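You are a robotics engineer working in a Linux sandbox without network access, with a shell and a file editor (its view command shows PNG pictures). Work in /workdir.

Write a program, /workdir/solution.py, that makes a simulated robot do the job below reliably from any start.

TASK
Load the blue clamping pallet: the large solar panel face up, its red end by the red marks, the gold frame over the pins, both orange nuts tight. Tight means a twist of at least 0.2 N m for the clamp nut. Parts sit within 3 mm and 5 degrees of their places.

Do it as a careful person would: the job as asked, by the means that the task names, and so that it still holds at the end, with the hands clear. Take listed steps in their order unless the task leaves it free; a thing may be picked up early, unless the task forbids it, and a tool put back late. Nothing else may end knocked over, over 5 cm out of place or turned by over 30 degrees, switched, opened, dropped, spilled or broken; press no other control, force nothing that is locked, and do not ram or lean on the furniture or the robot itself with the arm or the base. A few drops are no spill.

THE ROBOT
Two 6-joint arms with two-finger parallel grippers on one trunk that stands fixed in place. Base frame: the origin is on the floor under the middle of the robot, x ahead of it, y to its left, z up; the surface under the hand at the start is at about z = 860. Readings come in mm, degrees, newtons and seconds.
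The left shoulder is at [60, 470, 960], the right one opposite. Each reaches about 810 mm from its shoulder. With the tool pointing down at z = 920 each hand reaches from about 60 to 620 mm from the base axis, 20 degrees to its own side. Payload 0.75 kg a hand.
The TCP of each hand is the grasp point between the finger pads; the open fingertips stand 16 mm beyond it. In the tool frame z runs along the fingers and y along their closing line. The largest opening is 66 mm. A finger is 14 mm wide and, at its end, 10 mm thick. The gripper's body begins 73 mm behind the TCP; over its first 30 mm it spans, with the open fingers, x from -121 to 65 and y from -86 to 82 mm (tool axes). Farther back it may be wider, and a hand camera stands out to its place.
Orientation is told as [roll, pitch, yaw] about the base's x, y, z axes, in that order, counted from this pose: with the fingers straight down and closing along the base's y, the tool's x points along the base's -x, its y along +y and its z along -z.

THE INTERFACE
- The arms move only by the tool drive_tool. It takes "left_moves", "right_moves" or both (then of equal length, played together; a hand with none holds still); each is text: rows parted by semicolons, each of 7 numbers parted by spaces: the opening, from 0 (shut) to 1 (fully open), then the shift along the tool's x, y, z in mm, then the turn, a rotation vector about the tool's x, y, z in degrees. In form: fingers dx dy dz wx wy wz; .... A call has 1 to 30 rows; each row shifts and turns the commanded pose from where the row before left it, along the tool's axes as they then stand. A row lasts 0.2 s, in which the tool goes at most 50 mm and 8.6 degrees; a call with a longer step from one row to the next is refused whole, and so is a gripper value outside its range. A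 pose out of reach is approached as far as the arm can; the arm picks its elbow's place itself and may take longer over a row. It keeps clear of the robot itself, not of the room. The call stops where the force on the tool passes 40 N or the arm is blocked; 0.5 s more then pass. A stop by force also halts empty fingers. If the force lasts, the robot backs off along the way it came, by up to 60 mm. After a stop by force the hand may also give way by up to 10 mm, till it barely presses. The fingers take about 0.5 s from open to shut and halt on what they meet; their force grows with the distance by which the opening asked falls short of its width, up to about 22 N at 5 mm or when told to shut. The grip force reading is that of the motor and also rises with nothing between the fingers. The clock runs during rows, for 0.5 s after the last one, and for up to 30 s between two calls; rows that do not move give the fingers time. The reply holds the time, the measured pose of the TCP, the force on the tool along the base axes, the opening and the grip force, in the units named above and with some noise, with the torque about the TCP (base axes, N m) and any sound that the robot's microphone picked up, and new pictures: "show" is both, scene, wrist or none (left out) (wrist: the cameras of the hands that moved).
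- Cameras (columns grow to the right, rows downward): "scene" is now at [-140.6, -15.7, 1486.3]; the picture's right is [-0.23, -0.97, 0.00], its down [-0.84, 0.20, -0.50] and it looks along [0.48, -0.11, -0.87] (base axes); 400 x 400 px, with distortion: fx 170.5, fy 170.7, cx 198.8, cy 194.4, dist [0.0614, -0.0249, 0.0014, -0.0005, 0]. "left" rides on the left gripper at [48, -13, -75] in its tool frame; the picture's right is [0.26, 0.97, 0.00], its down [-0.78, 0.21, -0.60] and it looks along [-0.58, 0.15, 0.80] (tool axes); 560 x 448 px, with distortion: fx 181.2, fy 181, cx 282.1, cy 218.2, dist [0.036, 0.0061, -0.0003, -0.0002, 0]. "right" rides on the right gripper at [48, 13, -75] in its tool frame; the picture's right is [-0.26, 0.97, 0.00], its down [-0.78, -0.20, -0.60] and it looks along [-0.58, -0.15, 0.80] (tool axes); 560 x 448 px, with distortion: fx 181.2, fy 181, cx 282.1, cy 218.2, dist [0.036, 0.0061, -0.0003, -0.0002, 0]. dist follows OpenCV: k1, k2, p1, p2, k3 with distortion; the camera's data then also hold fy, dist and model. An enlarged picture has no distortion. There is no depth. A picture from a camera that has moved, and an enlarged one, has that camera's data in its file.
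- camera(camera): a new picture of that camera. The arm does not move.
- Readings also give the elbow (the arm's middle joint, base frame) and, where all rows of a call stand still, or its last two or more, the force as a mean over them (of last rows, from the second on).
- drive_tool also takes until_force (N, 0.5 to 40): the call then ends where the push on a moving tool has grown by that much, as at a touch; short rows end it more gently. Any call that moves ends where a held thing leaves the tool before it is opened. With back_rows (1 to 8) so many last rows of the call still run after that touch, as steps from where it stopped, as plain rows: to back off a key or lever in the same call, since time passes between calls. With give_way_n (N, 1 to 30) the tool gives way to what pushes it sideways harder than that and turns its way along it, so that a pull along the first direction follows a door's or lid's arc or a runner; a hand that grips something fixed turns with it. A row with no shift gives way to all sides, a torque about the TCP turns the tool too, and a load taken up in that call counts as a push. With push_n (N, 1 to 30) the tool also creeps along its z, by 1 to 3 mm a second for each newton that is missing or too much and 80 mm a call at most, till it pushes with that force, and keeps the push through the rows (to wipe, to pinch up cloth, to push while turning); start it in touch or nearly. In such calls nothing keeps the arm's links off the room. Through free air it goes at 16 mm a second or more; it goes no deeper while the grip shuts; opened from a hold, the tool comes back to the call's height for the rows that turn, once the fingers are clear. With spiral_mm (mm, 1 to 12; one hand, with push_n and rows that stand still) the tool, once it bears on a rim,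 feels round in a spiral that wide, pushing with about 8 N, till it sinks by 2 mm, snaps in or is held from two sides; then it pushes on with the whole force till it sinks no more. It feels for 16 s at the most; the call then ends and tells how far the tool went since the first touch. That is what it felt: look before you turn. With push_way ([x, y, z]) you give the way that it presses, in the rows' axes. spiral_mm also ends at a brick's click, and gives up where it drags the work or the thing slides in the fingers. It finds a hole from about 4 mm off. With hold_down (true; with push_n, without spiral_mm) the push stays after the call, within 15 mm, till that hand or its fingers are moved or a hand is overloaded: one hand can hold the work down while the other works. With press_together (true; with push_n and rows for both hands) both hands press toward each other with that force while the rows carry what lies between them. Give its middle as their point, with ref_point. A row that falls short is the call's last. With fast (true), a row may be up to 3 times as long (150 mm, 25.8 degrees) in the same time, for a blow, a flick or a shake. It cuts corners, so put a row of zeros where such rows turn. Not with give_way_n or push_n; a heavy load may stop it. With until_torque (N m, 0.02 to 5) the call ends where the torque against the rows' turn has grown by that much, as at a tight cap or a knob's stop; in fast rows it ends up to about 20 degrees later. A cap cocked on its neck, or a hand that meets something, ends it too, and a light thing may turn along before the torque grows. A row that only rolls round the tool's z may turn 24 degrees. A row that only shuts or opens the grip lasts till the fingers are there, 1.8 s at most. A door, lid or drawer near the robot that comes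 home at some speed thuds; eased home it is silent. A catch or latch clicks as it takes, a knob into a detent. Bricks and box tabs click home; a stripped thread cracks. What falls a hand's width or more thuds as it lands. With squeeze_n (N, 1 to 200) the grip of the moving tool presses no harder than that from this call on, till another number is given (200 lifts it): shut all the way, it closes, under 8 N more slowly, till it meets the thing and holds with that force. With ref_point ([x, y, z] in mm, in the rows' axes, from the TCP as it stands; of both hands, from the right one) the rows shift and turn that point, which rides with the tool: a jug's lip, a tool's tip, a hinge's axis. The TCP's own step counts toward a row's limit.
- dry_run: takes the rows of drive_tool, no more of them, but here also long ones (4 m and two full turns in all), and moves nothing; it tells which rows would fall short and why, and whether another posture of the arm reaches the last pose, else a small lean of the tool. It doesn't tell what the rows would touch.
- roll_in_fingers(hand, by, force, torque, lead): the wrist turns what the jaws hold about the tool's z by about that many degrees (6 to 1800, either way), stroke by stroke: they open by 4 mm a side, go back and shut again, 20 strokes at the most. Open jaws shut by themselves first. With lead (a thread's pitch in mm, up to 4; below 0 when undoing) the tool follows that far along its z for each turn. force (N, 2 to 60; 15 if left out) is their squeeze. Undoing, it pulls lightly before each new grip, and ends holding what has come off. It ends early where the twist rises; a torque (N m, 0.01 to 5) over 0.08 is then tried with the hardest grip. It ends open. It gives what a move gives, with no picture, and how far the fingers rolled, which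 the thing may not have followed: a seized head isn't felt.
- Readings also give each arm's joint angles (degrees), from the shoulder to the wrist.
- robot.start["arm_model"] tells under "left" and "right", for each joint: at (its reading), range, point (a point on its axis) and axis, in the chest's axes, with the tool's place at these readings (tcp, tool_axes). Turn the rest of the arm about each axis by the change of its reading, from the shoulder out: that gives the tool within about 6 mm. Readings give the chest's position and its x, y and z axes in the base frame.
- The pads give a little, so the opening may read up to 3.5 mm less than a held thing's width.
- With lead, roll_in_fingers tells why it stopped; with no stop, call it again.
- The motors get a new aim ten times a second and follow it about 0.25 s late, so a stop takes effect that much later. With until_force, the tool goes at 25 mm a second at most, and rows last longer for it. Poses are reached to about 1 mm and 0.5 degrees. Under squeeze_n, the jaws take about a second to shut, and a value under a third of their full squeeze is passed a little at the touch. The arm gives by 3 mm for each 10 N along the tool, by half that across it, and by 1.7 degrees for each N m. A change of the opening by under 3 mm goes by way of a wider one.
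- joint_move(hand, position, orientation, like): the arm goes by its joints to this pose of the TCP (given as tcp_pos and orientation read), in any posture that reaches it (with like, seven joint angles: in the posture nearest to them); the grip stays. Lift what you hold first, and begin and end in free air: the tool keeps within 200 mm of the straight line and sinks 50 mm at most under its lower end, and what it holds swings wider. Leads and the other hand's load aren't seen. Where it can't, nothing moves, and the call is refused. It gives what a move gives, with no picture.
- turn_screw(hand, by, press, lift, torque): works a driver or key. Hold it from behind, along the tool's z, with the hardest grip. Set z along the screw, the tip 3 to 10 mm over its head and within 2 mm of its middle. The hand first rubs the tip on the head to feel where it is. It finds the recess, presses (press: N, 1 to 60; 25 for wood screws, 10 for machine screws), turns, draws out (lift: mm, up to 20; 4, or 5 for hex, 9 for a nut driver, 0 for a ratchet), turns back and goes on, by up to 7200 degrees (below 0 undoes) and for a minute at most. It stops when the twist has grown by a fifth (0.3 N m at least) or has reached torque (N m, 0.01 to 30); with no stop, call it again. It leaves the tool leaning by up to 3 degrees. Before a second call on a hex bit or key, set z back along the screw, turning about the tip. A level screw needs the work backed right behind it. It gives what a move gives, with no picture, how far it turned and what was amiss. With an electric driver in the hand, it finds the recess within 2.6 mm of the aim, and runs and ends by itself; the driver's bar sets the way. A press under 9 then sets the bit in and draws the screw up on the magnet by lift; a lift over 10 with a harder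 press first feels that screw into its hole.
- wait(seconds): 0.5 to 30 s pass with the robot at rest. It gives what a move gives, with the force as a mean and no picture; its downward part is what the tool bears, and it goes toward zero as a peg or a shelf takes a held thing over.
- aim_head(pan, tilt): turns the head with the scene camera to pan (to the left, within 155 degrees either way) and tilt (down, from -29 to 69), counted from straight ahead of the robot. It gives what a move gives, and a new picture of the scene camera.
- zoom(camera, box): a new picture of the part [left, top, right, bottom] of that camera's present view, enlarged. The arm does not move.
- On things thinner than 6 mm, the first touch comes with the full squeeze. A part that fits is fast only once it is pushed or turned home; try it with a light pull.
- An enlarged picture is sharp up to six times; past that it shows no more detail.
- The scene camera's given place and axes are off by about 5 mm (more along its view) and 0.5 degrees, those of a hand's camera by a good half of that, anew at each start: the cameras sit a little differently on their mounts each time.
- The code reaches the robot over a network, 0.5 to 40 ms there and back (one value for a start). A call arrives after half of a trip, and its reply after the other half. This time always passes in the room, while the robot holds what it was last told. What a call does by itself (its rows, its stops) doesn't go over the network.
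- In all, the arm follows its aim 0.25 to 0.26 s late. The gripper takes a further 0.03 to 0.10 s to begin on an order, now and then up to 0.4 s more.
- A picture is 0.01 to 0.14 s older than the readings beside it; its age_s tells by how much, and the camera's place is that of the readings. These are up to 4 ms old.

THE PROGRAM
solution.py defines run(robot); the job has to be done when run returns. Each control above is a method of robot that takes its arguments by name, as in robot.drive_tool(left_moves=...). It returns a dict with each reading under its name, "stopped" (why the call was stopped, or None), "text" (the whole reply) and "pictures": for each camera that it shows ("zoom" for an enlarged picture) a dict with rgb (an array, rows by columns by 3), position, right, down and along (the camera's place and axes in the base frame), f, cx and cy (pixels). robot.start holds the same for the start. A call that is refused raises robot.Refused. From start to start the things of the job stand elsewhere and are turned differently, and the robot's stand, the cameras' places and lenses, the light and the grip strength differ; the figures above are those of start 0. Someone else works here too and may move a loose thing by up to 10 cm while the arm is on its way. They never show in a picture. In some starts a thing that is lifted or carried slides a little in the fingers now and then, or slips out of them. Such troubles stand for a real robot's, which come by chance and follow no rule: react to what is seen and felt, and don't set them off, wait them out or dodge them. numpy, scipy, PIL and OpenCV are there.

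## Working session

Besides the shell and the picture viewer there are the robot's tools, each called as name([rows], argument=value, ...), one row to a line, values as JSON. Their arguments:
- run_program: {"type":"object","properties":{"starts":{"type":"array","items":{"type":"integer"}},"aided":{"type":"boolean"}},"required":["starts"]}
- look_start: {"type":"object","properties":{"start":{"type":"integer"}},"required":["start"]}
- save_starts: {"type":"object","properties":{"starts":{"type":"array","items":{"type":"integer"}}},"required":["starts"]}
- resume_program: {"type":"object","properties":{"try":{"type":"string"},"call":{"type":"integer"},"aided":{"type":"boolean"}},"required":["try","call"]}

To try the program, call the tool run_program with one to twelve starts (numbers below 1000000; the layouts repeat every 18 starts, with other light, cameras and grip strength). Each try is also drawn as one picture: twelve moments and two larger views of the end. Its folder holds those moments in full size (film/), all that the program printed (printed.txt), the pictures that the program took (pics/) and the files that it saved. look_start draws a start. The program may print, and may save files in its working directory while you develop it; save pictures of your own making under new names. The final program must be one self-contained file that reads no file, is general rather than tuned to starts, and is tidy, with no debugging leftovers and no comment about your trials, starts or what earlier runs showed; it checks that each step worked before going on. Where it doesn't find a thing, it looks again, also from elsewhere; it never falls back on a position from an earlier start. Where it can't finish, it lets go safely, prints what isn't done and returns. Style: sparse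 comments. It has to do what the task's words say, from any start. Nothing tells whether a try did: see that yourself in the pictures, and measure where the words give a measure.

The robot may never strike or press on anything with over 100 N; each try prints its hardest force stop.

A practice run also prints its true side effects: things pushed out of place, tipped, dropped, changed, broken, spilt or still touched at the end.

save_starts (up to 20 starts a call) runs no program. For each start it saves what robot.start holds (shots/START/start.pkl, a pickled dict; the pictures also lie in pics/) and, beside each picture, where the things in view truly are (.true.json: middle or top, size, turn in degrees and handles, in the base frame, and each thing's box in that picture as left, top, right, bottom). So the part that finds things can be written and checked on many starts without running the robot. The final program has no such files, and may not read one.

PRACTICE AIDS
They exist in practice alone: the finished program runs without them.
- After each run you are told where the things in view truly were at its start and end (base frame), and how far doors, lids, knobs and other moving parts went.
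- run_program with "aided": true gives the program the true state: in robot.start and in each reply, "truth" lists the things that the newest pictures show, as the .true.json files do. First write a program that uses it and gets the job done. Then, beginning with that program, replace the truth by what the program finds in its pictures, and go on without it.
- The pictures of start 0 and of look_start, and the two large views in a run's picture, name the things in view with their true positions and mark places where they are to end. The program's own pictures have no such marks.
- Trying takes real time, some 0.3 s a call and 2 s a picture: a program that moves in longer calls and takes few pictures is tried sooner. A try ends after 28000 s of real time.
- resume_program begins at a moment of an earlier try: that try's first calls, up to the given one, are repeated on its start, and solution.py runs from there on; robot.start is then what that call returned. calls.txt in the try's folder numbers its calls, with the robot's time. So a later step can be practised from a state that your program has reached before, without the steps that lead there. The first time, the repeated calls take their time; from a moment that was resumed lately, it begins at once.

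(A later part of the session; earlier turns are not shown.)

```bash
cd /workdir && ls -R runs/003_start0 | head -50; head -c 4500 runs/003_start0/printed.txt; cat runs/003_start0/calls.txt
```

```text
runs/003_start0:
calls.txt
film
film.png
pics
printed.txt
solution.py

runs/003_start0/film:
00_0s.png
01_0s.png
02_0s.png
03_1s.png
04_1s.png
05_1s.png
06_1s.png
07_1s.png
08_1s.png
09_1s.png
10_1s.png
11_1s.png

runs/003_start0/pics:
000_left.json
000_left.png
000_right.json
000_right.png
000_scene.json
000_scene.png
001_zoom.json
001_zoom.png
002_zoom.json
002_zoom.png
003_zoom.json
003_zoom.png
004_zoom.json
004_zoom.png
005_zoom.json
005_zoom.png
006_zoom.json
006_zoom.png
007_zoom.json
007_zoom.png
008_right.json
008_right.png
008_scene.json
008_scene.png
009_zoom.json
009_zoom.png
['stopped', 'text', 'clock', 'left_tcp_pos', 'left_orientation', 'left_ft_force', 'left_wrist_torque', 'left_width', 'left_gripper_force', 'left_joint angles', 'left_elbow', 'right_tcp_pos', 'right_orientation', 'right_ft_force', 'right_wrist_torque', 'right_width', 'right_gripper_force', 'right_joint angles', 'right_elbow', 'chest position', 'chest axes', 'head pan, tilt', 'truth', 'pictures', 'arm_model']
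{"left": {"at": [59.65, 7.83, 0.0, 77.64, -0.05, 95.19, 59.52], "range": [[-175.0, 175.0], [-104.0, 70.0], [0.0, 0.0], [2.0, 178.0], [-175.0, 175.0], [-105.0, 126.0], [-175.0, 175.0]], "point": [[60.0, 470.0, -48.1], [60.0, 470.0, 0.0], [60.0, 470.0, 0.0], [110.5, 383.8, 289.1], [211.2, 211.8, 304.9], [261.6, 125.7, 312.8], [261.0, 126.8, 208.0]], "axis": [[0.0, 0.0, -1.0], [0.863, 0.5053, 0.0], [0.0, 0.0, 0.0], [0.863, 0.5053, 0.0], [-0.5037, 0.8603, -0.079], [0.8629, 0.5053, 0.0009], [0.0051, -0.0104, 0.9999]], "slides": [false, false, false, false, false, false, false], "tcp": [260.6, 127.8, 113.0], "tool_axes": [[-1.0, 0.0014, 0.0043], [0.0014, 0.9999, 0.0104], [-0.0043, 0.0104, -0.9999]]}, "right": {"at": [50.27, 7.79, 0.0, 77.72, 0.0, 95.17, 50.19], "range": [[-175.0, 175.0], [-104.0, 70.0], [0.0, 0.0], [2.0, 178.0], [-175.0, 175.0], [-105.0, 126.0], [-175.0, 175.0]], "point": [[60.0, -470.0, -48.0], [60.0, -470.0, 0.0], [60.0, -470.0, 0.0], [123.7, -393.4, 289.2], [251.1, -240.0, 304.8], [314.9, -163.4, 312.7], [314.1, -164.3, 207.9]], "axis": [[0.0, 0.0, 1.0], [-0.769, 0.6392, 0.0], [0.0, 0.0, 0.0], [-0.769, 0.6392, 0.0], [0.6372, 0.7667, 0.0783], [-0.769, 0.6392, -0.0001], [-0.0075, -0.0091, -0.9999]], "slides": [false, false, false, false, false, false, false], "tcp": [313.4, -165.2, 112.9], "tool_axes": [[-1.0, -0.0006, 0.0067], [-0.0006, 1.0, -0.0091], [-0.0067, -0.0091, -0.9999]]}}
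['Refused', 'start']
[{'name': 'clamping pallet', 'centre': [358.0, -75.0, 878.0], 'size': [156.0, 85.0, 36.0], 'yaw': 7.0, 'tilt': 0, 'foot_top_z': [860.0, 896.0]}, {'name': 'large solar panel', 'centre': [311.0, -206.0, 875.0], 'size': [80.0, 50.0, 3.0], 'yaw': -82.0, 'tilt': 22, 'foot_top_z': [862.0, 889.0]}, {'name': 'clamp frame', 'centre': [420.0, 52.0, 864.0], 'size': [148.0, 56.0, 8.0], 'yaw': -8.0, 'tilt': 0, 'foot_top_z': [860.0, 868.0]}, {'name': 'clamp nut', 'centre': [450.0, 145.0, 867.0], 'size': [25.0, 25.0, 14.0], 'yaw': 6.0, 'tilt': 0, 'foot_top_z': [860.0, 874.0]}, {'name': 'clamp nut', 'centre': [434.0, 196.0, 867.0], 'size': [25.0, 25.0, 14.0], 'yaw': -55.0, 'tilt': 0, 'foot_top_z': [860.0, 874.0]}, {'name': 'ribbed parts board', 'centre': [338.0, -259.0, 867.0], 'size': [150.0, 100.0, 14.0], 'yaw': -92.0, 'tilt': 0, 'foot_top_z': [860.0, 874.0]}, {'name': 'emergency stop button', 'centre': [575.0, -130.0, 939.0], 'handles': [[575.0, -130.0, 945.0]], 'moves': 'slides', 'axis': [0.0, 0.0, -1.0], 'now': 0.0, 'shut_open': [0.0, 8.0]}, {'name': 'wiping sponge', 'centre': [550.0, -222.0, 871.0], 'corners': [[574.0, -248.0, 871.0], [567.0, -192.0, 871.0], [527.0, -196.0, 871.0], [533.0, -252.0, 871.0]], 'top_z': 882.0}, {'name': 'main switch', 'centre': [575.0, -65.0, 923.0], 'handles': [[575.0, -65.0, 929.0]], 'moves': 'turns', 'axis': [0.0, 0.0, -1.0], 'pivot': [575.0, -65.0, 912.0], 'now': 90.0, 'shut_open': [0.0, 90.0]}, {'name': 'ink pad', 'centre': [553.0, -300.0, 865.0], 'size': [64.0, 46.0, 11.0], 'yaw': -90.0, 'tilt': 0, 'foot_top_z': [860.0, 870.0]}, {'name': 'reset button', 'centre': [575.0, -10.0, 917.0], 'handles': [[575.0, -10.0, 921.0]], 'moves': 'slides', 'axis': [0.0, 0.0, -1.0], 'now': -0.0, 'shut_open': [0.0, 4.0]}, {'name': 'belt switch',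 'centre': [575.0, 155.0, 924.0], 'handles': [[575.0, 155.0, 929.0]], 'moves': 'turns', 'axis': [0.0, 0.0, -1.0], 'pivot': [575.0, 155.0, 912.0], 'now': 50.0, 'shut_open': [0.0, 100.0]}, {'name': 'stopper switch', 'centre': [575.0, 100.0, 924.0], 'handles': [[575.0, 100.0, 929.0]], 'moves': 'turns', 'axis': [0.0, 0.0, -1.0], 'pivot': [575.0, 100.0, 912.0], 'now': 0.0, 'shut_open': [0.0, 90.0]}, {'name': 'rubber stamp', 'centre': [555.0, -362.0, 890.0], 'size': [40.0, 26.0, 60.0], 'yaw': -2.0, 'tilt': 0, 'foot_top_z': [860.0, 920.0]}, {'name': 'clamp switch', 'centre': [575.0, 45.0, 924.0], 'handles': [[575.0, 45.0, 929.0]], 'moves': 'turns', 'axis': [0.0, 0.0, -1.0], 'pivot': [575.0, 45.0, 912.0], 'now': 0.0, 'shut_open': [0.0, 90.0]}, {'name': 'antistatic brush', 'centre': [692.0, -222.0, 869.0], 'size': [120.0, 18.0, 24.0], 'yaw': 10.0, 'tilt': 90, 'foot_1 0.0 s zoom
2 0.0 s zoom
3 0.0 s zoom
4 0.1 s zoom
5 0.1 s zoom
6 0.1 s zoom
7 0.1 s zoom
8 1.4 s drive_tool
9 1.4 s zoom
```

View /workdir/runs/003_start0/film.png

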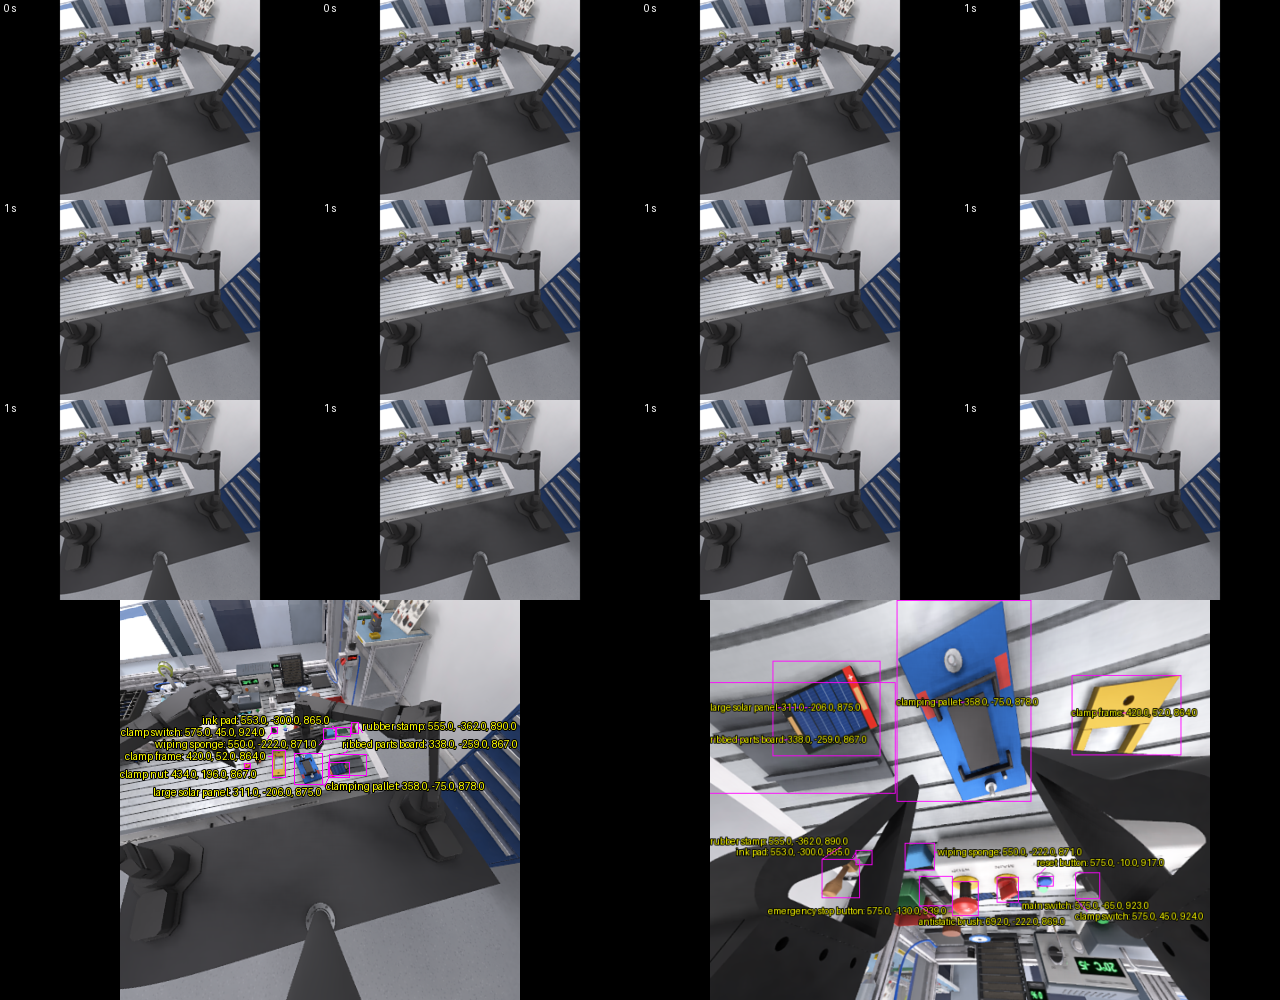

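```bash
cd /workdir && cat > mont.py <<'E'
import sys,cv2,numpy as np
def mont(files,out,cols=2,h=None):
    ims=[cv2.imread(f) if isinstance(f,str) else f for f in files]
    if h: ims=[cv2.resize(i,(int(i.shape[1]*h/i.shape[0]),h),interpolation=cv2.INTER_AREA if h<i.shape[0] else cv2.INTER_CUBIC) for i in ims]
    H=max(i.shape[0] for i in ims);W=max(i.shape[1] for i in ims)
    rows=(len(ims)+cols-1)//cols
    o=np.zeros((rows*H,cols*W,3),np.uint8)
    for k,i in enumerate(ims):
        o[k//cols*H:k//cols*H+i.shape[0],k%cols*W:k%cols*W+i.shape[1]]=i
    cv2.imwrite(out,o)
if __name__=='__main__':
    mont(sys.argv[4:],sys.argv[1],int(sys.argv[2]),int(sys.argv[3]) or None)
E
mkdir -p tmp; p=runs/003_start0/pics; python3 mont.py tmp/m.png 3 0 $p/002_zoom.png $p/003_zoom.png $p/004_zoom.png $p/005_zoom.png $p/006_zoom.png $p/009_zoom.png
```

```text
(no output)
```

View /workdir/tmp/m.png

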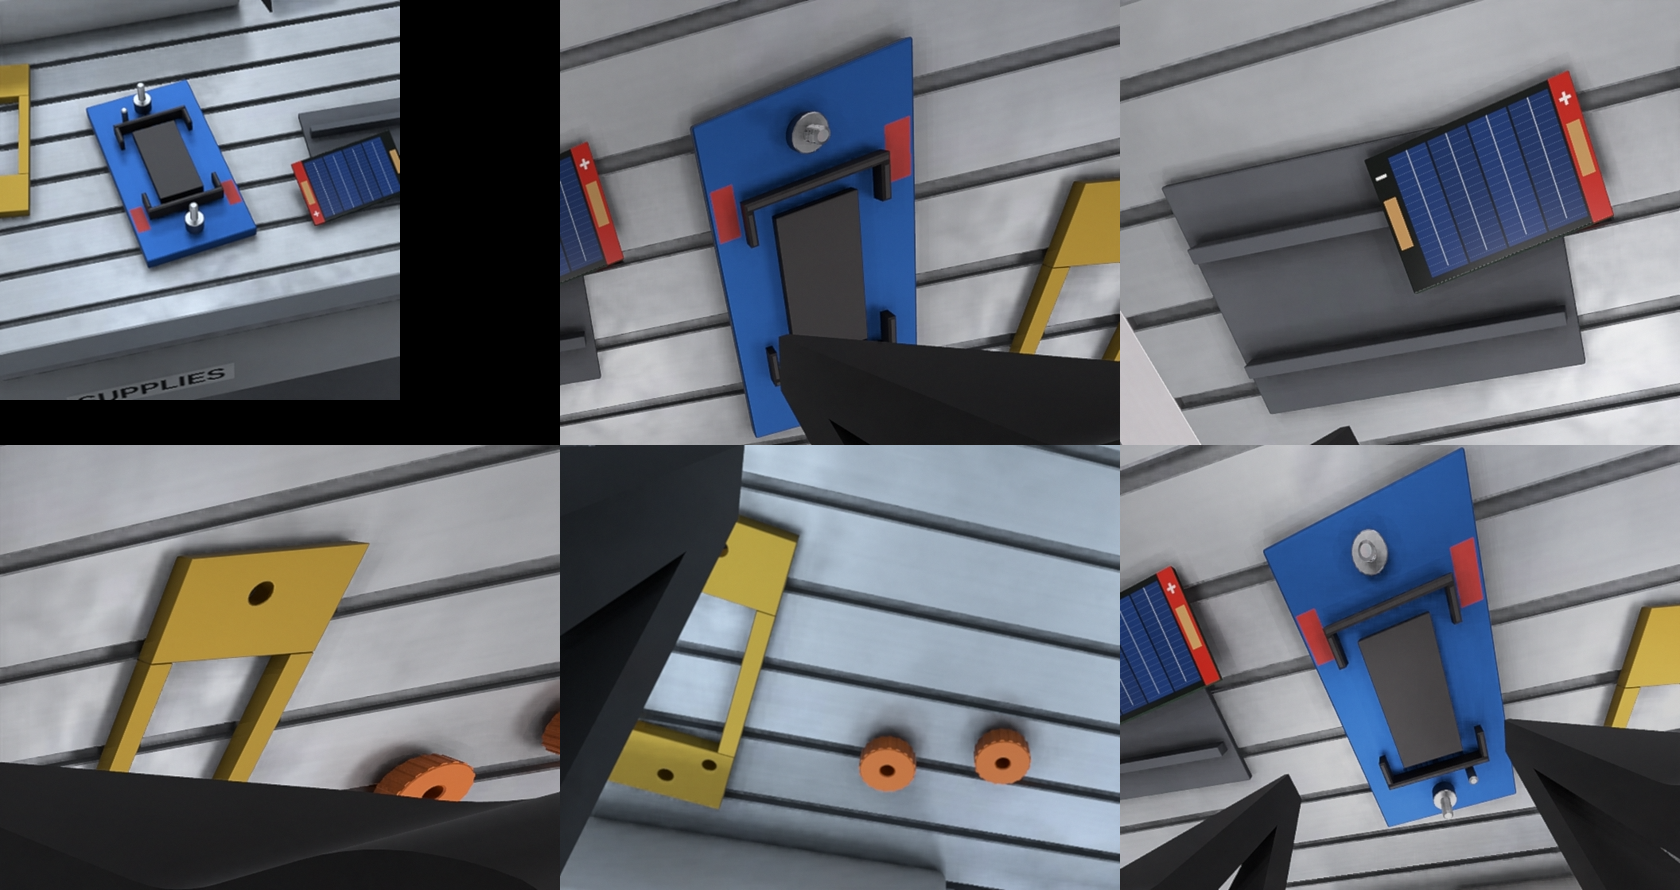

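```bash
cd /workdir && cat > solution.py <<'E'
import numpy as np, pickle, json
from scipy.spatial.transform import Rotation as Rot
np.set_printoptions(precision=1,suppress=True)
R0=np.diag([-1.,1,-1])
def pose(r,h):
    return np.array(r[h+'_tcp_pos']),Rot.from_euler('xyz',r[h+'_orientation'],degrees=True).as_matrix()@R0
def run(robot):
    s=robot.start
    def show(tag,r,h='right'):
        print(tag,r['clock'],r[h+'_tcp_pos'],r[h+'_orientation'],r[h+'_ft_force'],r[h+'_wrist_torque'],r[h+'_width'],r['stopped'])
    def d(tag,rows,**k):
        r=robot.drive_tool(right_moves=rows,**k);show(tag,r);return r
    show('s',s)
    d('down60','1 0 0 30 0 0 0;1 0 0 30 0 0 0')
    for i in range(3): d('zero','1 0 0 0 0 0 0')
    show('wait',robot.wait(seconds=2))
    for i in range(10): d('z+1','1 0 0 1 0 0 0')
    for i in range(14): d('z-1','1 0 0 -1 0 0 0')
    for i in range(10): d('x+1','1 1 0 0 0 0 0')
    for i in range(10): d('x-1','1 -1 0 0 0 0 0')
    for i in range(10): d('y+1','1 0 1 0 0 0 0')
    for i in range(10): d('y-1','1 0 -1 0 0 0 0')
    for i in range(5): d('rx+1','1 0 0 0 1 0 0')
    for i in range(5): d('rx-1','1 0 0 0 -1 0 0')
    for i in range(5): d('rz+1','1 0 0 0 0 0 1')
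    for i in range(5): d('rz-1','1 0 0 0 0 0 -1')
    r=robot.dry_run(right_moves='1 0 0 120 0 0 0;1 -100 100 0 0 0 0;1 -30 30 0 0 0 0;1 -20 20 0 0 0 0;1 -20 20 0 0 0 0;1 -20 20 0 0 0 0')
    print(r['text']); print([k for k in r])
E
```

```text
(no output)
```

run_program(starts=[0])

```text
start 0: the program ran to its end; ended at 67 s after 90 calls; force stops 0; side effects: none; picture: runs/004_start0/film.png
truly, at the start (base frame, mm): clamping pallet middle [358.0, -75.0, 878.0], turned 7.0 degrees; large solar panel middle [311.0, -206.0, 875.0], turned -82.0 degrees; clamp frame middle [420.0, 52.0, 864.0], turned -8.0 degrees; clamp nut middle [450.0, 145.0, 867.0], turned 6.0 degrees; clamp nut middle [434.0, 196.0, 867.0], turned -55.0 degrees; ribbed parts board middle [338.0, -259.0, 867.0], turned -92.0 degrees; emergency stop button middle [575.0, -130.0, 939.0], slid to 0.0 (shut 0.0, open 8.0); wiping sponge middle [550.0, -222.0, 871.0]; main switch middle [575.0, -65.0, 923.0], turned to 90.0 degrees (shut 0.0, open 90.0); ink pad middle [553.0, -300.0, 865.0], turned -90.0 degrees; reset button middle [575.0, -10.0, 917.0], slid to -0.0 (shut 0.0, open 4.0); belt switch middle [575.0, 155.0, 924.0], turned to 50.0 degrees (shut 0.0, open 100.0); stopper switch middle [575.0, 100.0, 924.0], turned to 0.0 degrees (shut 0.0, open 90.0); rubber stamp middle [555.0, -362.0, 890.0], turned -2.0 degrees; clamp switch middle [575.0, 45.0, 924.0], turned to 0.0 degrees (shut 0.0, open 90.0); antistatic brush middle [692.0, -222.0, 869.0], turned 10.0 degrees
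truly, at the end (base frame, mm): clamping pallet middle [358.0, -75.0, 878.0], turned 7.0 degrees; large solar panel middle [311.0, -206.0, 875.0], turned -82.0 degrees; clamp frame middle [420.0, 52.0, 864.0], turned -8.0 degrees; clamp nut middle [450.0, 145.0, 867.0], turned 6.0 degrees; clamp nut middle [434.0, 196.0, 867.0], turned -55.0 degrees; ribbed parts board middle [338.0, -259.0, 867.0], turned -92.0 degrees; emergency stop button middle [575.0, -130.0, 939.0], slid to 0.0 (shut 0.0, open 8.0); wiping sponge middle [550.0, -222.0, 871.0]; main switch middle [575.0, -65.0, 923.0], turned to 90.0 degrees (shut 0.0, open 90.0); ink pad middle [553.0, -300.0, 865.0], turned -90.0 degrees; reset button middle [575.0, -10.0, 917.0], slid to -0.0 (shut 0.0, open 4.0); rubber stamp middle [555.0, -362.0, 890.0], turned -2.0 degrees; clamp switch middle [575.0, 45.0, 924.0], turned to 0.0 degrees (shut 0.0, open 90.0); belt switch middle [575.0, 155.0, 924.0], turned to 50.0 degrees (shut 0.0, open 100.0); stopper switch middle [575.0, 100.0, 924.0], turned to 0.0 degrees (shut 0.0, open 90.0); antistatic brush middle [692.0, -222.0, 869.0], turned 10.0 degrees
truly, parts that move: emergency stop button slides from 0 (shut) to 8 (open) mm: 0 at the start, 0 to 0 on the way, 0 at the end; main switch turns from 0 (shut) to 90 (open) degrees: 90 at the start, 90 to 90 on the way, 90 at the end; reset button slides from 0 (shut) to 4 (open) mm: -0 at the start, -0 to -0 on the way, -0 at the end; belt switch turns from 0 (shut) to 100 (open) degrees: 50 at the start, 50 to 50 on the way, 50 at the end; stopper switch turns from 0 (shut) to 90 (open) degrees: 0 at the start, 0 to 0 on the way, 0 at the end; clamp switch turns from 0 (shut) to 90 (open) degrees: 0 at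 the start, 0 to 0 on the way, 0 at the end
0.18, -0.04] 66.1 None
y-1 51.6 [313.1, -163.6, 1020.8] [-0.8, 0.7, 0.0] [5.5, 8.0, 3.4] [-0.17, 0.12, -0.08] 66.1 None
y-1 52.3 [314.0, -165.3, 1020.0] [-1.0, 0.8, 0.1] [5.3, 8.2, 3.9] [-0.22, 0.2, -0.03] 66.1 None
y-1 53.0 [314.7, -165.8, 1019.4] [-1.2, 0.8, 0.0] [7.0, 8.6, 4.1] [-0.27, 0.19, -0.02] 66.1 None
rx+1 53.7 [312.8, -166.4, 1018.8] [-1.5, 0.9, 0.0] [-1.9, -2.1, -4.7] [0.27, -0.14, 0.0] 66.1 None
rx+1 54.4 [313.4, -168.6, 1023.5] [-2.4, 0.6, 0.0] [-4.3, -6.9, -5.8] [0.3, -0.16, -0.02] 66.1 None
rx+1 55.1 [313.9, -167.5, 1025.0] [-3.1, 0.1, 0.1] [-6.9, -9.4, -4.8] [0.31, -0.14, 0.04] 66.1 None
rx+1 55.8 [313.5, -168.4, 1024.4] [-4.0, 0.4, 0.1] [-7.1, -10.4, -5.7] [0.27, -0.14, 0.05] 66.1 None
rx+1 56.5 [313.6, -168.9, 1024.3] [-4.8, 0.3, 0.3] [-6.7, -9.3, -5.2] [0.26, -0.11, 0.01] 66.1 None
rx-1 57.3 [312.2, -165.6, 1024.1] [-4.6, 0.2, 0.1] [0.0, 2.0, 2.7] [-0.3, 0.12, -0.05] 66.1 None
rx-1 58.0 [313.6, -165.3, 1021.5] [-3.8, 0.5, 0.2] [4.6, 5.9, 4.4] [-0.26, 0.13, -0.02] 66.1 None
rx-1 58.7 [314.2, -164.1, 1018.7] [-3.6, 0.6, 0.3] [5.9, 8.1, 3.3] [-0.29, 0.14, 0.0] 66.1 None
rx-1 59.4 [314.3, -164.0, 1015.2] [-2.8, 0.9, 0.2] [8.9, 11.0, 3.5] [-0.28, 0.12, -0.02] 66.1 None
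rx-1 60.1 [314.4, -164.1, 1015.2] [-1.5, 1.0, 0.2] [7.5, 10.4, 2.9] [-0.28, 0.14, 0.0] 66.1 None
rz+1 60.8 [314.5, -164.1, 1015.3] [-1.5, 1.0, -0.6] [6.0, 9.3, 3.1] [-0.2, 0.16, -0.01] 66.1 None
rz+1 61.5 [314.8, -164.5, 1015.3] [-1.5, 1.0, -1.8] [5.2, 8.2, 1.4] [-0.21, 0.15, 0.04] 66.1 None
rz+1 62.2 [314.8, -164.5, 1015.3] [-1.5, 0.9, -2.7] [4.4, 6.2, 0.0] [-0.18, 0.12, 0.0] 66.1 None
rz+1 63.0 [314.6, -165.9, 1016.4] [-1.5, 0.8, -3.8] [8.3, 9.1, 2.1] [-0.24, 0.18, 0.02] 66.1 None
rz+1 63.7 [314.6, -166.0, 1016.4] [-1.5, 0.8, -4.4] [7.1, 9.7, 2.8] [-0.26, 0.17, 0.05] 66.1 None
rz-1 64.4 [314.5, -166.0, 1016.4] [-1.5, 0.8, -4.3] [7.4, 9.7, 2.3] [-0.26, 0.22, 0.02] 66.1 None
rz-1 65.1 [314.5, -166.1, 1016.4] [-1.5, 0.8, -3.3] [5.4, 6.3, 1.1] [-0.15, 0.1, -0.05] 66.1 None
rz-1 65.8 [314.5, -166.1, 1016.5] [-1.5, 0.8, -2.1] [5.9, 5.9, 1.2] [-0.16, 0.14, -0.02] 66.1 None
rz-1 66.5 [314.5, -166.1, 1016.6] [-1.5, 0.8, -1.2] [5.1, 6.4, 0.0] [-0.18, 0.16, -0.04] 66.1 None
rz-1 67.2 [314.6, -166.0, 1016.1] [-1.3, 0.7, -0.3] [8.8, 10.4, 3.5] [-0.26, 0.2, -0.02] 66.1 None
right hand would fall short: row 4, 5, 6 (row 4: the arm is stretched; short by 19.0 mm and 0.0 degrees; no clear posture reaches the last pose from here)
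['stopped', 'text', 'right hand would fall short', 'pictures']
```

```bash
cd /workdir && cat $(ls -d runs/* | tail -1)/printed.txt
```

```text
s 0.0 [312.4, -165.3, 1072.2] [-0.5, 0.4, 0.1] [-0.4, 0.0, 0.7] [-0.02, 0.04, 0.02] 66.1 None
down60 0.9 [313.8, -164.6, 1016.2] [-0.4, 0.3, 0.0] [3.8, 5.0, 3.9] [-0.19, 0.19, -0.01] 66.1 None
zero 1.7 [313.8, -166.4, 1014.5] [-0.5, 0.3, 0.0] [3.5, 4.0, 4.1] [-0.25, 0.18, -0.03] 66.1 None
zero 2.4 [313.8, -166.4, 1014.3] [-0.5, 0.3, 0.0] [2.9, 3.8, 3.8] [-0.2, 0.22, -0.04] 66.1 None
zero 3.1 [313.7, -166.5, 1014.2] [-0.5, 0.5, 0.0] [3.4, 4.2, 3.2] [-0.2, 0.2, 0.0] 66.1 None
wait 5.6 [313.5, -166.0, 1013.9] [-0.5, 0.5, -0.1] [2.1, 3.2, 2.4] [-0.16, 0.16, -0.02] 66.1 None
z+1 6.3 [313.2, -167.0, 1012.2] [-0.5, 0.5, -0.1] [3.4, 4.8, 3.7] [-0.27, 0.19, -0.01] 66.1 None
z+1 7.0 [313.2, -167.1, 1012.1] [-0.5, 0.5, -0.1] [1.4, 1.7, 1.7] [-0.17, 0.12, -0.05] 66.1 None
z+1 7.7 [313.4, -166.8, 1012.0] [-0.4, 0.3, 0.0] [2.7, 3.4, 3.5] [-0.23, 0.22, -0.04] 66.1 None
z+1 8.4 [312.8, -167.1, 1011.4] [-0.3, 0.2, 0.0] [3.2, 3.7, 3.5] [-0.25, 0.17, 0.0] 66.1 None
z+1 9.1 [313.6, -165.5, 1010.7] [-0.3, 0.2, 0.0] [2.2, 4.3, 3.7] [-0.25, 0.2, 0.0] 66.1 None
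z+1 9.9 [314.0, -165.2, 1010.7] [-0.3, 0.2, 0.0] [2.1, 3.4, 4.2] [-0.22, 0.24, -0.02] 66.1 None
z+1 10.6 [314.0, -165.2, 1010.5] [-0.3, 0.2, 0.0] [0.4, 0.7, 3.2] [-0.23, 0.15, 0.0] 66.1 None
z+1 11.3 [314.8, -166.1, 1009.1] [-0.2, 0.1, 0.0] [2.0, 2.9, 4.3] [-0.22, 0.19, -0.01] 66.1 None
z+1 12.0 [313.2, -165.3, 1005.8] [-0.3, 0.2, 0.0] [3.4, 3.2, 4.4] [-0.23, 0.17, 0.02] 66.1 None
z+1 12.7 [313.1, -165.4, 1005.6] [-0.3, 0.2, 0.0] [3.1, 2.6, 4.3] [-0.23, 0.2, 0.01] 66.1 None
z-1 13.4 [313.0, -165.4, 1005.5] [-0.3, 0.2, 0.0] [2.1, 3.2, 4.1] [-0.23, 0.21, 0.0] 66.1 None
z-1 14.2 [313.0, -165.4, 1005.4] [-0.3, 0.2, 0.0] [-1.6, -2.6, -1.4] [0.09, -0.11, -0.01] 66.1 None
z-1 15.9 [312.3, -166.8, 1010.8] [-0.7, 0.6, -0.1] [-3.6, -4.7, -4.8] [0.21, -0.16, -0.01] 66.1 None
z-1 16.6 [311.8, -167.1, 1011.3] [-0.7, 0.6, 0.1] [-3.5, -6.0, -5.1] [0.24, -0.16, 0.01] 66.1 None
z-1 17.3 [312.8, -166.9, 1011.7] [-0.7, 0.6, 0.1] [-3.8, -5.9, -5.4] [0.21, -0.24, 0.02] 66.1 None
z-1 18.0 [312.9, -166.8, 1011.9] [-0.8, 0.6, 0.0] [-3.9, -4.8, -4.6] [0.22, -0.23, -0.02] 66.1 None
z-1 18.7 [311.8, -167.9, 1013.1] [-0.8, 0.6, 0.0] [-3.5, -5.5, -5.5] [0.21, -0.19, 0.04] 66.1 None
z-1 19.4 [311.6, -168.1, 1013.4] [-0.8, 0.6, 0.0] [-2.4, -3.4, -4.5] [0.24, -0.22, 0.03] 66.1 None
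z-1 20.1 [311.7, -168.1, 1015.2] [-0.9, 0.7, 0.0] [-3.7, -3.5, -5.0] [0.24, -0.18, 0.0] 66.1 None
z-1 20.9 [311.6, -168.2, 1015.6] [-0.9, 0.7, 0.0] [-1.9, -3.7, -4.4] [0.23, -0.21, 0.07] 66.1 None
z-1 21.6 [312.3, -167.9, 1018.0] [-0.9, 0.7, 0.0] [-2.9, -4.4, -5.7] [0.22, -0.22, 0.03] 66.1 None
z-1 22.3 [312.8, -167.6, 1018.8] [-0.9, 0.7, 0.0] [-3.1, -4.1, -4.5] [0.25, -0.21, -0.03] 66.1 None
z-1 23.0 [312.1, -167.6, 1018.1] [-1.0, 0.8, 0.1] [-2.2, -4.3, -6.6] [0.26, -0.2, 0.02] 66.1 None
z-1 23.7 [312.1, -167.5, 1018.3] [-1.0, 0.8, 0.1] [-2.7, -2.6, -5.5] [0.23, -0.17, 0.03] 66.1 None
x+1 24.4 [311.6, -167.5, 1019.6] [-1.0, 0.7, 0.0] [-3.0, -3.8, -5.3] [0.24, -0.19, 0.03] 66.1 None
x+1 25.1 [311.3, -167.3, 1019.8] [-1.0, 0.7, 0.0] [-1.2, -2.1, -5.0] [0.25, -0.17, 0.03] 66.1 None
x+1 25.8 [310.2, -167.4, 1019.7] [-1.0, 0.7, 0.0] [1.1, 1.0, -2.5] [0.07, -0.04, 0.06] 66.1 None
x+1 26.6 [310.4, -166.1, 1020.1] [-1.0, 0.7, 0.1] [2.1, 1.9, -1.1] [0.02, -0.07, 0.01] 66.1 None
x+1 27.3 [310.4, -166.0, 1020.2] [-1.0, 0.7, 0.1] [4.4, 3.6, 0.7] [-0.07, 0.03, -0.03] 66.1 None
x+1 28.0 [310.2, -166.0, 1018.9] [-1.0, 0.7, 0.1] [5.8, 7.2, 3.0] [-0.11, 0.13, 0.03] 66.1 None
x+1 28.7 [308.4, -165.0, 1020.3] [-1.0, 0.7, 0.1] [3.5, 4.6, -0.7] [0.01, -0.01, 0.02] 66.1 None
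x+1 29.4 [307.2, -164.0, 1019.4] [-1.1, 0.9, 0.1] [7.3, 8.3, 4.1] [-0.24, 0.2, 0.04] 66.1 None
x+1 30.1 [306.2, -165.5, 1018.8] [-1.3, 1.1, 0.1] [8.8, 8.9, 2.9] [-0.2, 0.16, 0.0] 66.1 None
x+1 30.8 [305.6, -164.8, 1016.7] [-1.4, 1.1, 0.1] [8.7, 10.6, 3.6] [-0.24, 0.19, 0.03] 66.1 None
x-1 31.5 [305.5, -164.9, 1016.7] [-1.4, 1.1, 0.1] [7.8, 9.1, 2.8] [-0.23, 0.19, 0.02] 66.1 None
x-1 32.2 [305.5, -165.0, 1016.7] [-1.4, 1.0, 0.1] [2.6, 3.8, -2.7] [-0.07, 0.06, -0.01] 66.1 None
x-1 33.0 [305.6, -166.5, 1017.2] [-1.3, 1.0, 0.0] [4.9, 6.9, 1.3] [-0.25, 0.2, -0.03] 66.1 None
x-1 33.7 [305.6, -166.5, 1017.3] [-1.3, 1.0, 0.0] [1.3, 1.5, -2.4] [-0.15, 0.1, 0.01] 66.1 None
x-1 34.4 [305.9, -166.6, 1017.5] [-1.3, 1.0, 0.0] [-1.2, -0.2, -3.2] [-0.09, 0.05, -0.08] 66.1 None
x-1 35.1 [307.2, -165.9, 1020.7] [-0.9, 0.7, -0.1] [-2.6, -3.1, -4.4] [0.24, -0.18, -0.06] 66.1 None
x-1 35.8 [307.6, -166.0, 1020.9] [-0.8, 0.7, -0.1] [-3.8, -3.1, -4.9] [0.1, -0.08, 0.01] 66.1 None
x-1 36.5 [309.5, -164.9, 1022.6] [-0.7, 0.6, -0.1] [-4.7, -4.4, -6.0] [0.22, -0.21, -0.04] 66.1 None
x-1 37.2 [310.0, -165.0, 1022.9] [-0.7, 0.5, 0.0] [-5.2, -3.8, -5.3] [0.19, -0.13, -0.04] 66.1 None
x-1 38.0 [312.4, -166.1, 1023.2] [-0.7, 0.5, 0.0] [-5.8, -5.1, -3.6] [0.1, -0.08, 0.0] 66.1 None
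y+1 38.7 [311.9, -164.9, 1023.5] [-0.6, 0.4, 0.0] [-6.4, -5.8, -5.8] [0.16, -0.13, -0.05] 66.1 None
y+1 39.4 [312.2, -165.1, 1025.4] [-0.4, 0.2, 0.0] [-6.2, -7.4, -5.2] [0.25, -0.22, 0.01] 66.1 None
y+1 40.1 [312.1, -164.0, 1026.7] [-0.3, 0.2, 0.0] [-5.8, -8.7, -4.2] [0.25, -0.25, 0.04] 66.1 None
y+1 40.8 [312.1, -163.7, 1026.5] [-0.3, 0.2, 0.0] [-6.4, -8.5, -4.5] [0.15, -0.09, 0.04] 66.1 None
y+1 41.5 [312.5, -162.9, 1026.2] [-0.2, 0.1, 0.1] [-6.7, -9.4, -4.6] [0.22, -0.18, 0.03] 66.1 None
y+1 42.2 [313.1, -161.7, 1025.9] [-0.2, 0.1, 0.1] [-7.4, -10.3, -5.2] [0.18, -0.16, 0.04] 66.1 None
y+1 43.0 [312.6, -161.4, 1026.5] [-0.2, 0.1, 0.1] [-7.7, -9.2, -4.9] [0.24, -0.18, 0.04] 66.1 None
y+1 43.7 [313.1, -159.4, 1025.6] [-0.2, 0.1, 0.1] [-6.9, -8.7, -6.0] [0.19, -0.17, 0.01] 66.1 None
y+1 44.4 [312.6, -157.1, 1026.0] [-0.2, 0.1, 0.1] [-5.2, -8.4, -3.7] [0.17, -0.13, 0.03] 66.1 None
y+1 45.1 [312.1, -157.9, 1025.3] [-0.3, 0.1, 0.1] [-6.5, -8.7, -5.3] [0.19, -0.17, 0.07] 66.1 None
y-1 45.8 [312.2, -157.9, 1025.4] [-0.2, 0.1, 0.1] [-3.7, -4.9, -1.6] [0.07, -0.06, -0.02] 66.1 None
y-1 46.5 [312.2, -157.8, 1025.4] [-0.2, 0.1, 0.1] [-3.2, -4.7, -2.3] [0.06, -0.03, -0.01] 66.1 None
y-1 47.2 [312.2, -157.8, 1025.5] [-0.2, 0.1, 0.1] [-2.7, -2.3, -1.4] [0.17, -0.15, 0.02] 66.1 None
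y-1 48.7 [313.2, -157.5, 1025.1] [-0.3, 0.2, 0.0] [3.2, 3.7, 4.1] [-0.1, 0.09, -0.04] 66.1 None
y-1 49.4 [315.4, -159.8, 1025.5] [-0.3, 0.2, 0.0] [3.2, 4.2, 2.9] [0.01, -0.02, -0.03] 66.1 None
y-1 50.1 [313.3, -161.4, 1023.4] [-0.6, 0.4, -0.1] [4.6, 7.2, 3.6] [-0.03, 0.08, -0.05] 66.1 None
y-1 50.9 [312.9, -162.7, 1020.8] [-0.8, 0.7, 0.0] [5.8, 6.8, 3.6] [-0.22, 0.18, -0.04] 66.1 None
y-1 51.6 [313.1, -163.6, 1020.8] [-0.8, 0.7, 0.0] [5.5, 8.0, 3.4] [-0.17, 0.12, -0.08] 66.1 None
y-1 52.3 [314.0, -165.3, 1020.0] [-1.0, 0.8, 0.1] [5.3, 8.2, 3.9] [-0.22, 0.2, -0.03] 66.1 None
y-1 53.0 [314.7, -165.8, 1019.4] [-1.2, 0.8, 0.0] [7.0, 8.6, 4.1] [-0.27, 0.19, -0.02] 66.1 None
rx+1 53.7 [312.8, -166.4, 1018.8] [-1.5, 0.9, 0.0] [-1.9, -2.1, -4.7] [0.27, -0.14, 0.0] 66.1 None
rx+1 54.4 [313.4, -168.6, 1023.5] [-2.4, 0.6, 0.0] [-4.3, -6.9, -5.8] [0.3, -0.16, -0.02] 66.1 None
rx+1 55.1 [313.9, -167.5, 1025.0] [-3.1, 0.1, 0.1] [-6.9, -9.4, -4.8] [0.31, -0.14, 0.04] 66.1 None
rx+1 55.8 [313.5, -168.4, 1024.4] [-4.0, 0.4, 0.1] [-7.1, -10.4, -5.7] [0.27, -0.14, 0.05] 66.1 None
rx+1 56.5 [313.6, -168.9, 1024.3] [-4.8, 0.3, 0.3] [-6.7, -9.3, -5.2] [0.26, -0.11, 0.01] 66.1 None
rx-1 57.3 [312.2, -165.6, 1024.1] [-4.6, 0.2, 0.1] [0.0, 2.0, 2.7] [-0.3, 0.12, -0.05] 66.1 None
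rx-1 58.0 [313.6, -165.3, 1021.5] [-3.8, 0.5, 0.2] [4.6, 5.9, 4.4] [-0.26, 0.13, -0.02] 66.1 None
rx-1 58.7 [314.2, -164.1, 1018.7] [-3.6, 0.6, 0.3] [5.9, 8.1, 3.3] [-0.29, 0.14, 0.0] 66.1 None
rx-1 59.4 [314.3, -164.0, 1015.2] [-2.8, 0.9, 0.2] [8.9, 11.0, 3.5] [-0.28, 0.12, -0.02] 66.1 None
rx-1 60.1 [314.4, -164.1, 1015.2] [-1.5, 1.0, 0.2] [7.5, 10.4, 2.9] [-0.28, 0.14, 0.0] 66.1 None
rz+1 60.8 [314.5, -164.1, 1015.3] [-1.5, 1.0, -0.6] [6.0, 9.3, 3.1] [-0.2, 0.16, -0.01] 66.1 None
rz+1 61.5 [314.8, -164.5, 1015.3] [-1.5, 1.0, -1.8] [5.2, 8.2, 1.4] [-0.21, 0.15, 0.04] 66.1 None
rz+1 62.2 [314.8, -164.5, 1015.3] [-1.5, 0.9, -2.7] [4.4, 6.2, 0.0] [-0.18, 0.12, 0.0] 66.1 None
rz+1 63.0 [314.6, -165.9, 1016.4] [-1.5, 0.8, -3.8] [8.3, 9.1, 2.1] [-0.24, 0.18, 0.02] 66.1 None
rz+1 63.7 [314.6, -166.0, 1016.4] [-1.5, 0.8, -4.4] [7.1, 9.7, 2.8] [-0.26, 0.17, 0.05] 66.1 None
rz-1 64.4 [314.5, -166.0, 1016.4] [-1.5, 0.8, -4.3] [7.4, 9.7, 2.3] [-0.26, 0.22, 0.02] 66.1 None
rz-1 65.1 [314.5, -166.1, 1016.4] [-1.5, 0.8, -3.3] [5.4, 6.3, 1.1] [-0.15, 0.1, -0.05] 66.1 None
rz-1 65.8 [314.5, -166.1, 1016.5] [-1.5, 0.8, -2.1] [5.9, 5.9, 1.2] [-0.16, 0.14, -0.02] 66.1 None
rz-1 66.5 [314.5, -166.1, 1016.6] [-1.5, 0.8, -1.2] [5.1, 6.4, 0.0] [-0.18, 0.16, -0.04] 66.1 None
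rz-1 67.2 [314.6, -166.0, 1016.1] [-1.3, 0.7, -0.3] [8.8, 10.4, 3.5] [-0.26, 0.2, -0.02] 66.1 None
right hand would fall short: row 4, 5, 6 (row 4: the arm is stretched; short by 19.0 mm and 0.0 degrees; no clear posture reaches the last pose from here)
['stopped', 'text', 'right hand would fall short', 'pictures']
```

```bash
cd /workdir && mkdir -p src && cat > src/dev_base.py <<'E'
import numpy as np, pickle, json, cv2
from scipy.spatial.transform import Rotation as Rot
np.set_printoptions(precision=2,suppress=True,linewidth=200)
R0=np.diag([-1.,1,-1])
def rz(a): return Rot.from_euler('z',a,degrees=True).as_matrix()
def rv(v): return Rot.from_rotvec(v,degrees=True).as_matrix()
def logr(R): return Rot.from_matrix(R).as_rotvec(degrees=True)
def tool(yaw,pitch=0,roll=0): return Rot.from_euler('xyz',[roll,pitch,yaw],degrees=True).as_matrix()@R0
LOG=[]
class Arm:
    def __init__(s,robot,h):
        s.robot=robot;s.h=h;s.grip=1.;s.take(robot.start)
    def take(s,r):
        h=s.h;s.r=r
        s.p=np.array(r[h+'_tcp_pos']);s.R=Rot.from_euler('xyz',r[h+'_orientation'],degrees=True).as_matrix()@R0
        s.f=np.array(r[h+'_ft_force']);s.w=r[h+'_width'];s.q=np.array(r[h+'_joint angles'])
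        return r
    def show(s,tag=''):
        r=s.r;h=s.h
        print(tag,r['clock'],r[h+'_tcp_pos'],r[h+'_orientation'],r[h+'_ft_force'],r[h+'_wrist_torque'],r[h+'_width'],r[h+'_gripper_force'],r['stopped'])
    def rows(s,dp,dR,step=35,astep=7,n=None):
        # dp base frame, dR in tool frame
        w=logr(dR);n=n or max(1,int(np.ceil(max(np.linalg.norm(dp)/step,np.linalg.norm(w)/astep))))
        out=[];R=s.R.copy()
        for i in range(n):
            out.append([s.grip,*(R.T@dp/n),*(w/n)]);R=R@rv(w/n)
        return out
    def drive(s,rows,**k):
        for i in range(0,len(rows),30):
            t=';'.join(' '.join('%.3f'%v for v in row) for row in rows[i:i+30])
            r=s.take(s.robot.drive_tool(**{s.h+'_moves':t},**k))
            if r['stopped']: break
        return r
    def goto(s,p,R=None,step=35,n=None,**k):
        R=s.R if R is None else R
        return s.drive(s.rows(np.array(p,float)-s.p,s.R.T@R,step,n=n),**k)
    def shift(s,dp,step=35,**k): return s.goto(s.p+np.array(dp,float),None,step,**k)
    def fingers(s,g,n=3,**k):
        s.grip=g;return s.drive([[g,0,0,0,0,0,0]]*n,**k)
    def rec(s,tag,pic):
        LOG.append(dict(tag=tag,h=s.h,p=s.p.copy(),R=s.R.copy(),w=s.w,q=s.q.copy(),pic=pic));return pic
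    def pic(s,tag=''):
        r=s.robot.camera(camera=s.h);return s.rec(tag,r['pictures'][s.h])
    def zoom(s,box,tag=''):
        r=s.robot.zoom(camera=s.h,box=[int(round(b)) for b in box]);return s.rec(tag,r['pictures']['zoom'])
def proj(pic,P):
    P=np.atleast_2d(P)-pic['position'];c=np.stack([P@pic['right'],P@pic['down'],P@pic['along']],1)
    x=c[:,:2]/c[:,2:];d=pic.get('dist')
    if d is not None:
        r2=(x**2).sum(1,keepdims=True);x=x*(1+d[0]*r2+d[1]*r2**2)
    return x*pic['f']+[pic['cx'],pic['cy']]
def box_round(pic,P,m=10):
    u=proj(pic,P);lo=u.min(0)-m;hi=u.max(0)+m;H,W=pic['rgb'].shape[:2]
    return [max(0,lo[0]),max(0,lo[1]),min(W,hi[0]),min(H,hi[1])]
def save(): pickle.dump(LOG,open('log.pkl','wb'))
def truth(r,name): return [t for t in r['truth'] if t['name']==name]
E
cat > src/exp.py <<'E'
def run(robot):
    L=Arm(robot,'left');A=Arm(robot,'right')
    P=truth(robot.start,'clamping pallet')[0];c=np.array(P['centre']);Rp=rz(P['yaw'])
    F=truth(robot.start,'clamp frame')[0];cf=np.array(F['centre']);Rf=rz(F['yaw'])
    N=[np.array(t['centre']) for t in truth(robot.start,'clamp nut')]
    L.goto([250,350,1100])
    def pts(c,R,x0,x1,y,z0,z1): return np.array([c+R@[x,yy,z] for x in(x0,x1) for yy in(-y,y) for z in(z0,z1)])
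    for yaw,back,z in [(7,-45,960),(7,60,930),(97,-45,960),(97,60,925),(140,40,930),(-30,40,930)]:
        p=c-rz(yaw)@[back,0,0];p[2]=z
        A.goto([*A.p[:2],980]);A.goto([*p[:2],980],tool(yaw));A.goto(p,tool(yaw));A.show('view')
        pic=A.pic('full')
        A.zoom(box_round(pic,pts(c,Rp,-78,78,42,-18,5),20),'pallet')
        A.zoom(box_round(pic,pts(c,Rp,30,70,22,-12,18),12),'e1')
        A.zoom(box_round(pic,pts(c,Rp,-70,-30,22,-12,18),12),'e2')
    A.goto([*A.p[:2],1050]);A.goto([280,-300,1080],tool(30))
    for yaw,back,z in [(-8,-45,960),(-98,-45,960),(-98,50,910)]:
        p=cf-rz(yaw)@[back,0,0];p[2]=z
        L.goto([*L.p[:2],980]);L.goto([*p[:2],980],tool(yaw));L.goto(p,tool(yaw));L.show('view')
        pic=L.pic('full')
        L.zoom(box_round(pic,pts(cf,Rf,-74,74,28,-4,4),20),'frame')
    for yaw,back,z in [(-30,-30,920),(-30,50,900)]:
        p=N[0]-rz(yaw)@[back,0,0];p[2]=z
        L.goto([*L.p[:2],980]);L.goto([*p[:2],980],tool(yaw));L.goto(p,tool(yaw));L.show('view')
        pic=L.pic('full')
        L.zoom(box_round(pic,pts(N[0],Rf,-12,12,12,-7,7),20),'nut')
    save()
E
cat src/dev_base.py src/exp.py > solution.py
```

```text
(no output)
```

run_program(starts=[0], aided=true)

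```text
start 0: the program ran to its end; ended at 51 s after 70 calls; force stops 0; side effects: none; picture: runs/005_start0/film.png
truly, at the start (base frame, mm): clamping pallet middle [358.0, -75.0, 878.0], turned 7.0 degrees; large solar panel middle [311.0, -206.0, 875.0], turned -82.0 degrees; clamp frame middle [420.0, 52.0, 864.0], turned -8.0 degrees; clamp nut middle [450.0, 145.0, 867.0], turned 6.0 degrees; clamp nut middle [434.0, 196.0, 867.0], turned -55.0 degrees; ribbed parts board middle [338.0, -259.0, 867.0], turned -92.0 degrees; emergency stop button middle [575.0, -130.0, 939.0], slid to 0.0 (shut 0.0, open 8.0); wiping sponge middle [550.0, -222.0, 871.0]; main switch middle [575.0, -65.0, 923.0], turned to 90.0 degrees (shut 0.0, open 90.0); ink pad middle [553.0, -300.0, 865.0], turned -90.0 degrees; reset button middle [575.0, -10.0, 917.0], slid to -0.0 (shut 0.0, open 4.0); belt switch middle [575.0, 155.0, 924.0], turned to 50.0 degrees (shut 0.0, open 100.0); stopper switch middle [575.0, 100.0, 924.0], turned to 0.0 degrees (shut 0.0, open 90.0); rubber stamp middle [555.0, -362.0, 890.0], turned -2.0 degrees; clamp switch middle [575.0, 45.0, 924.0], turned to 0.0 degrees (shut 0.0, open 90.0); antistatic brush middle [692.0, -222.0, 869.0], turned 10.0 degrees
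truly, at the end (base frame, mm): clamping pallet middle [358.0, -75.0, 878.0], turned 7.0 degrees; large solar panel middle [311.0, -206.0, 875.0], turned -82.0 degrees; clamp frame middle [420.0, 52.0, 864.0], turned -8.0 degrees; clamp nut middle [450.0, 145.0, 867.0], turned 6.0 degrees; clamp nut middle [434.0, 196.0, 867.0], turned -55.0 degrees; belt switch middle [575.0, 155.0, 924.0], turned to 50.0 degrees (shut 0.0, open 100.0); stopper switch middle [575.0, 100.0, 924.0], turned to 0.0 degrees (shut 0.0, open 90.0); clamp switch middle [575.0, 45.0, 924.0], turned to 0.0 degrees (shut 0.0, open 90.0); ribbed parts board middle [338.0, -259.0, 867.0], turned -92.0 degrees; reset button middle [575.0, -10.0, 917.0], slid to -0.0 (shut 0.0, open 4.0); main switch middle [575.0, -65.0, 923.0], turned to 90.0 degrees (shut 0.0, open 90.0); rubber stamp middle [555.0, -362.0, 890.0], turned -2.0 degrees; emergency stop button middle [575.0, -130.0, 939.0], slid to 0.0 (shut 0.0, open 8.0); ink pad middle [553.0, -300.0, 865.0], turned -90.0 degrees; wiping sponge middle [550.0, -222.0, 871.0]; test button middle [771.0, 115.0, 905.0], slid to -0.0 (shut 0.0, open 4.0)
truly, parts that move: emergency stop button slides from 0 (shut) to 8 (open) mm: 0 at the start, 0 to 0 on the way, 0 at the end; main switch turns from 0 (shut) to 90 (open) degrees: 90 at the start, 90 to 90 on the way, 90 at the end; reset button slides from 0 (shut) to 4 (open) mm: -0 at the start, -0 to -0 on the way, -0 at the end; belt switch turns from 0 (shut) to 100 (open) degrees: 50 at the start, 50 to 50 on the way, 50 at the end; stopper switch turns from 0 (shut) to 90 (open) degrees: 0 at the start, 0 to 0 on the way, 0 at the end; clamp switch turns from 0 (shut) to 90 (open) degrees: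 0 at the start, 0 to 0 on the way, 0 at the end; test button slides from 0 (shut) to 4 (open) mm: -0 at the start, -0 to -0 on the way, -0 at the end
view 5.1 [405.9, -68.8, 966.8] [0.4, -0.2, 6.9] [1.9, 2.8, 4.9] [-0.25, 0.13, -0.03] 66.1 0.1 None
view 8.1 [299.8, -83.9, 930.1] [-0.1, -0.3, 6.9] [7.0, 12.3, 0.0] [-0.23, 0.08, 0.03] 66.1 0.1 None
view 13.1 [351.4, -28.2, 966.0] [-0.1, -0.3, 97.3] [0.7, 2.4, 4.2] [-0.2, 0.12, 0.02] 66.1 0.1 None
view 16.1 [367.8, -134.8, 937.0] [-0.9, -0.5, 96.9] [4.4, 5.2, 2.5] [-0.17, 0.23, 0.02] 66.1 0.1 None
view 19.9 [389.9, -98.4, 933.9] [-0.6, 0.2, 140.4] [1.0, 2.0, 4.2] [-0.19, 0.16, -0.01] 66.1 0.0 None
view 27.4 [325.8, -52.9, 938.9] [0.8, -0.2, -30.3] [6.0, 10.3, 2.3] [-0.25, 0.09, -0.03] 66.1 0.0 None
view 36.4 [453.3, 63.3, 967.1] [0.6, 0.9, -7.6] [-3.6, 2.7, 0.8] [0.03, 0.11, 0.04] 65.7 0.0 None
view 39.9 [430.2, 39.2, 964.5] [0.3, 0.7, -51.1] [2.4, -2.8, 1.0] [0.2, 0.23, 0.05] 65.7 0.0 None
view 43.5 [427.6, 100.7, 928.0] [0.9, -0.8, -98.4] [5.5, -6.0, 2.3] [0.12, 0.21, 0.0] 65.7 0.0 None
view 48.1 [477.6, 128.5, 924.4] [0.1, -0.2, -29.5] [2.0, -2.0, 5.2] [0.11, 0.26, 0.01] 65.7 0.1 None
view 51.2 [406.1, 170.1, 919.4] [-0.4, -1.7, -30.0] [1.7, -0.3, 3.9] [0.15, 0.22, 0.03] 65.7 0.0 None
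```

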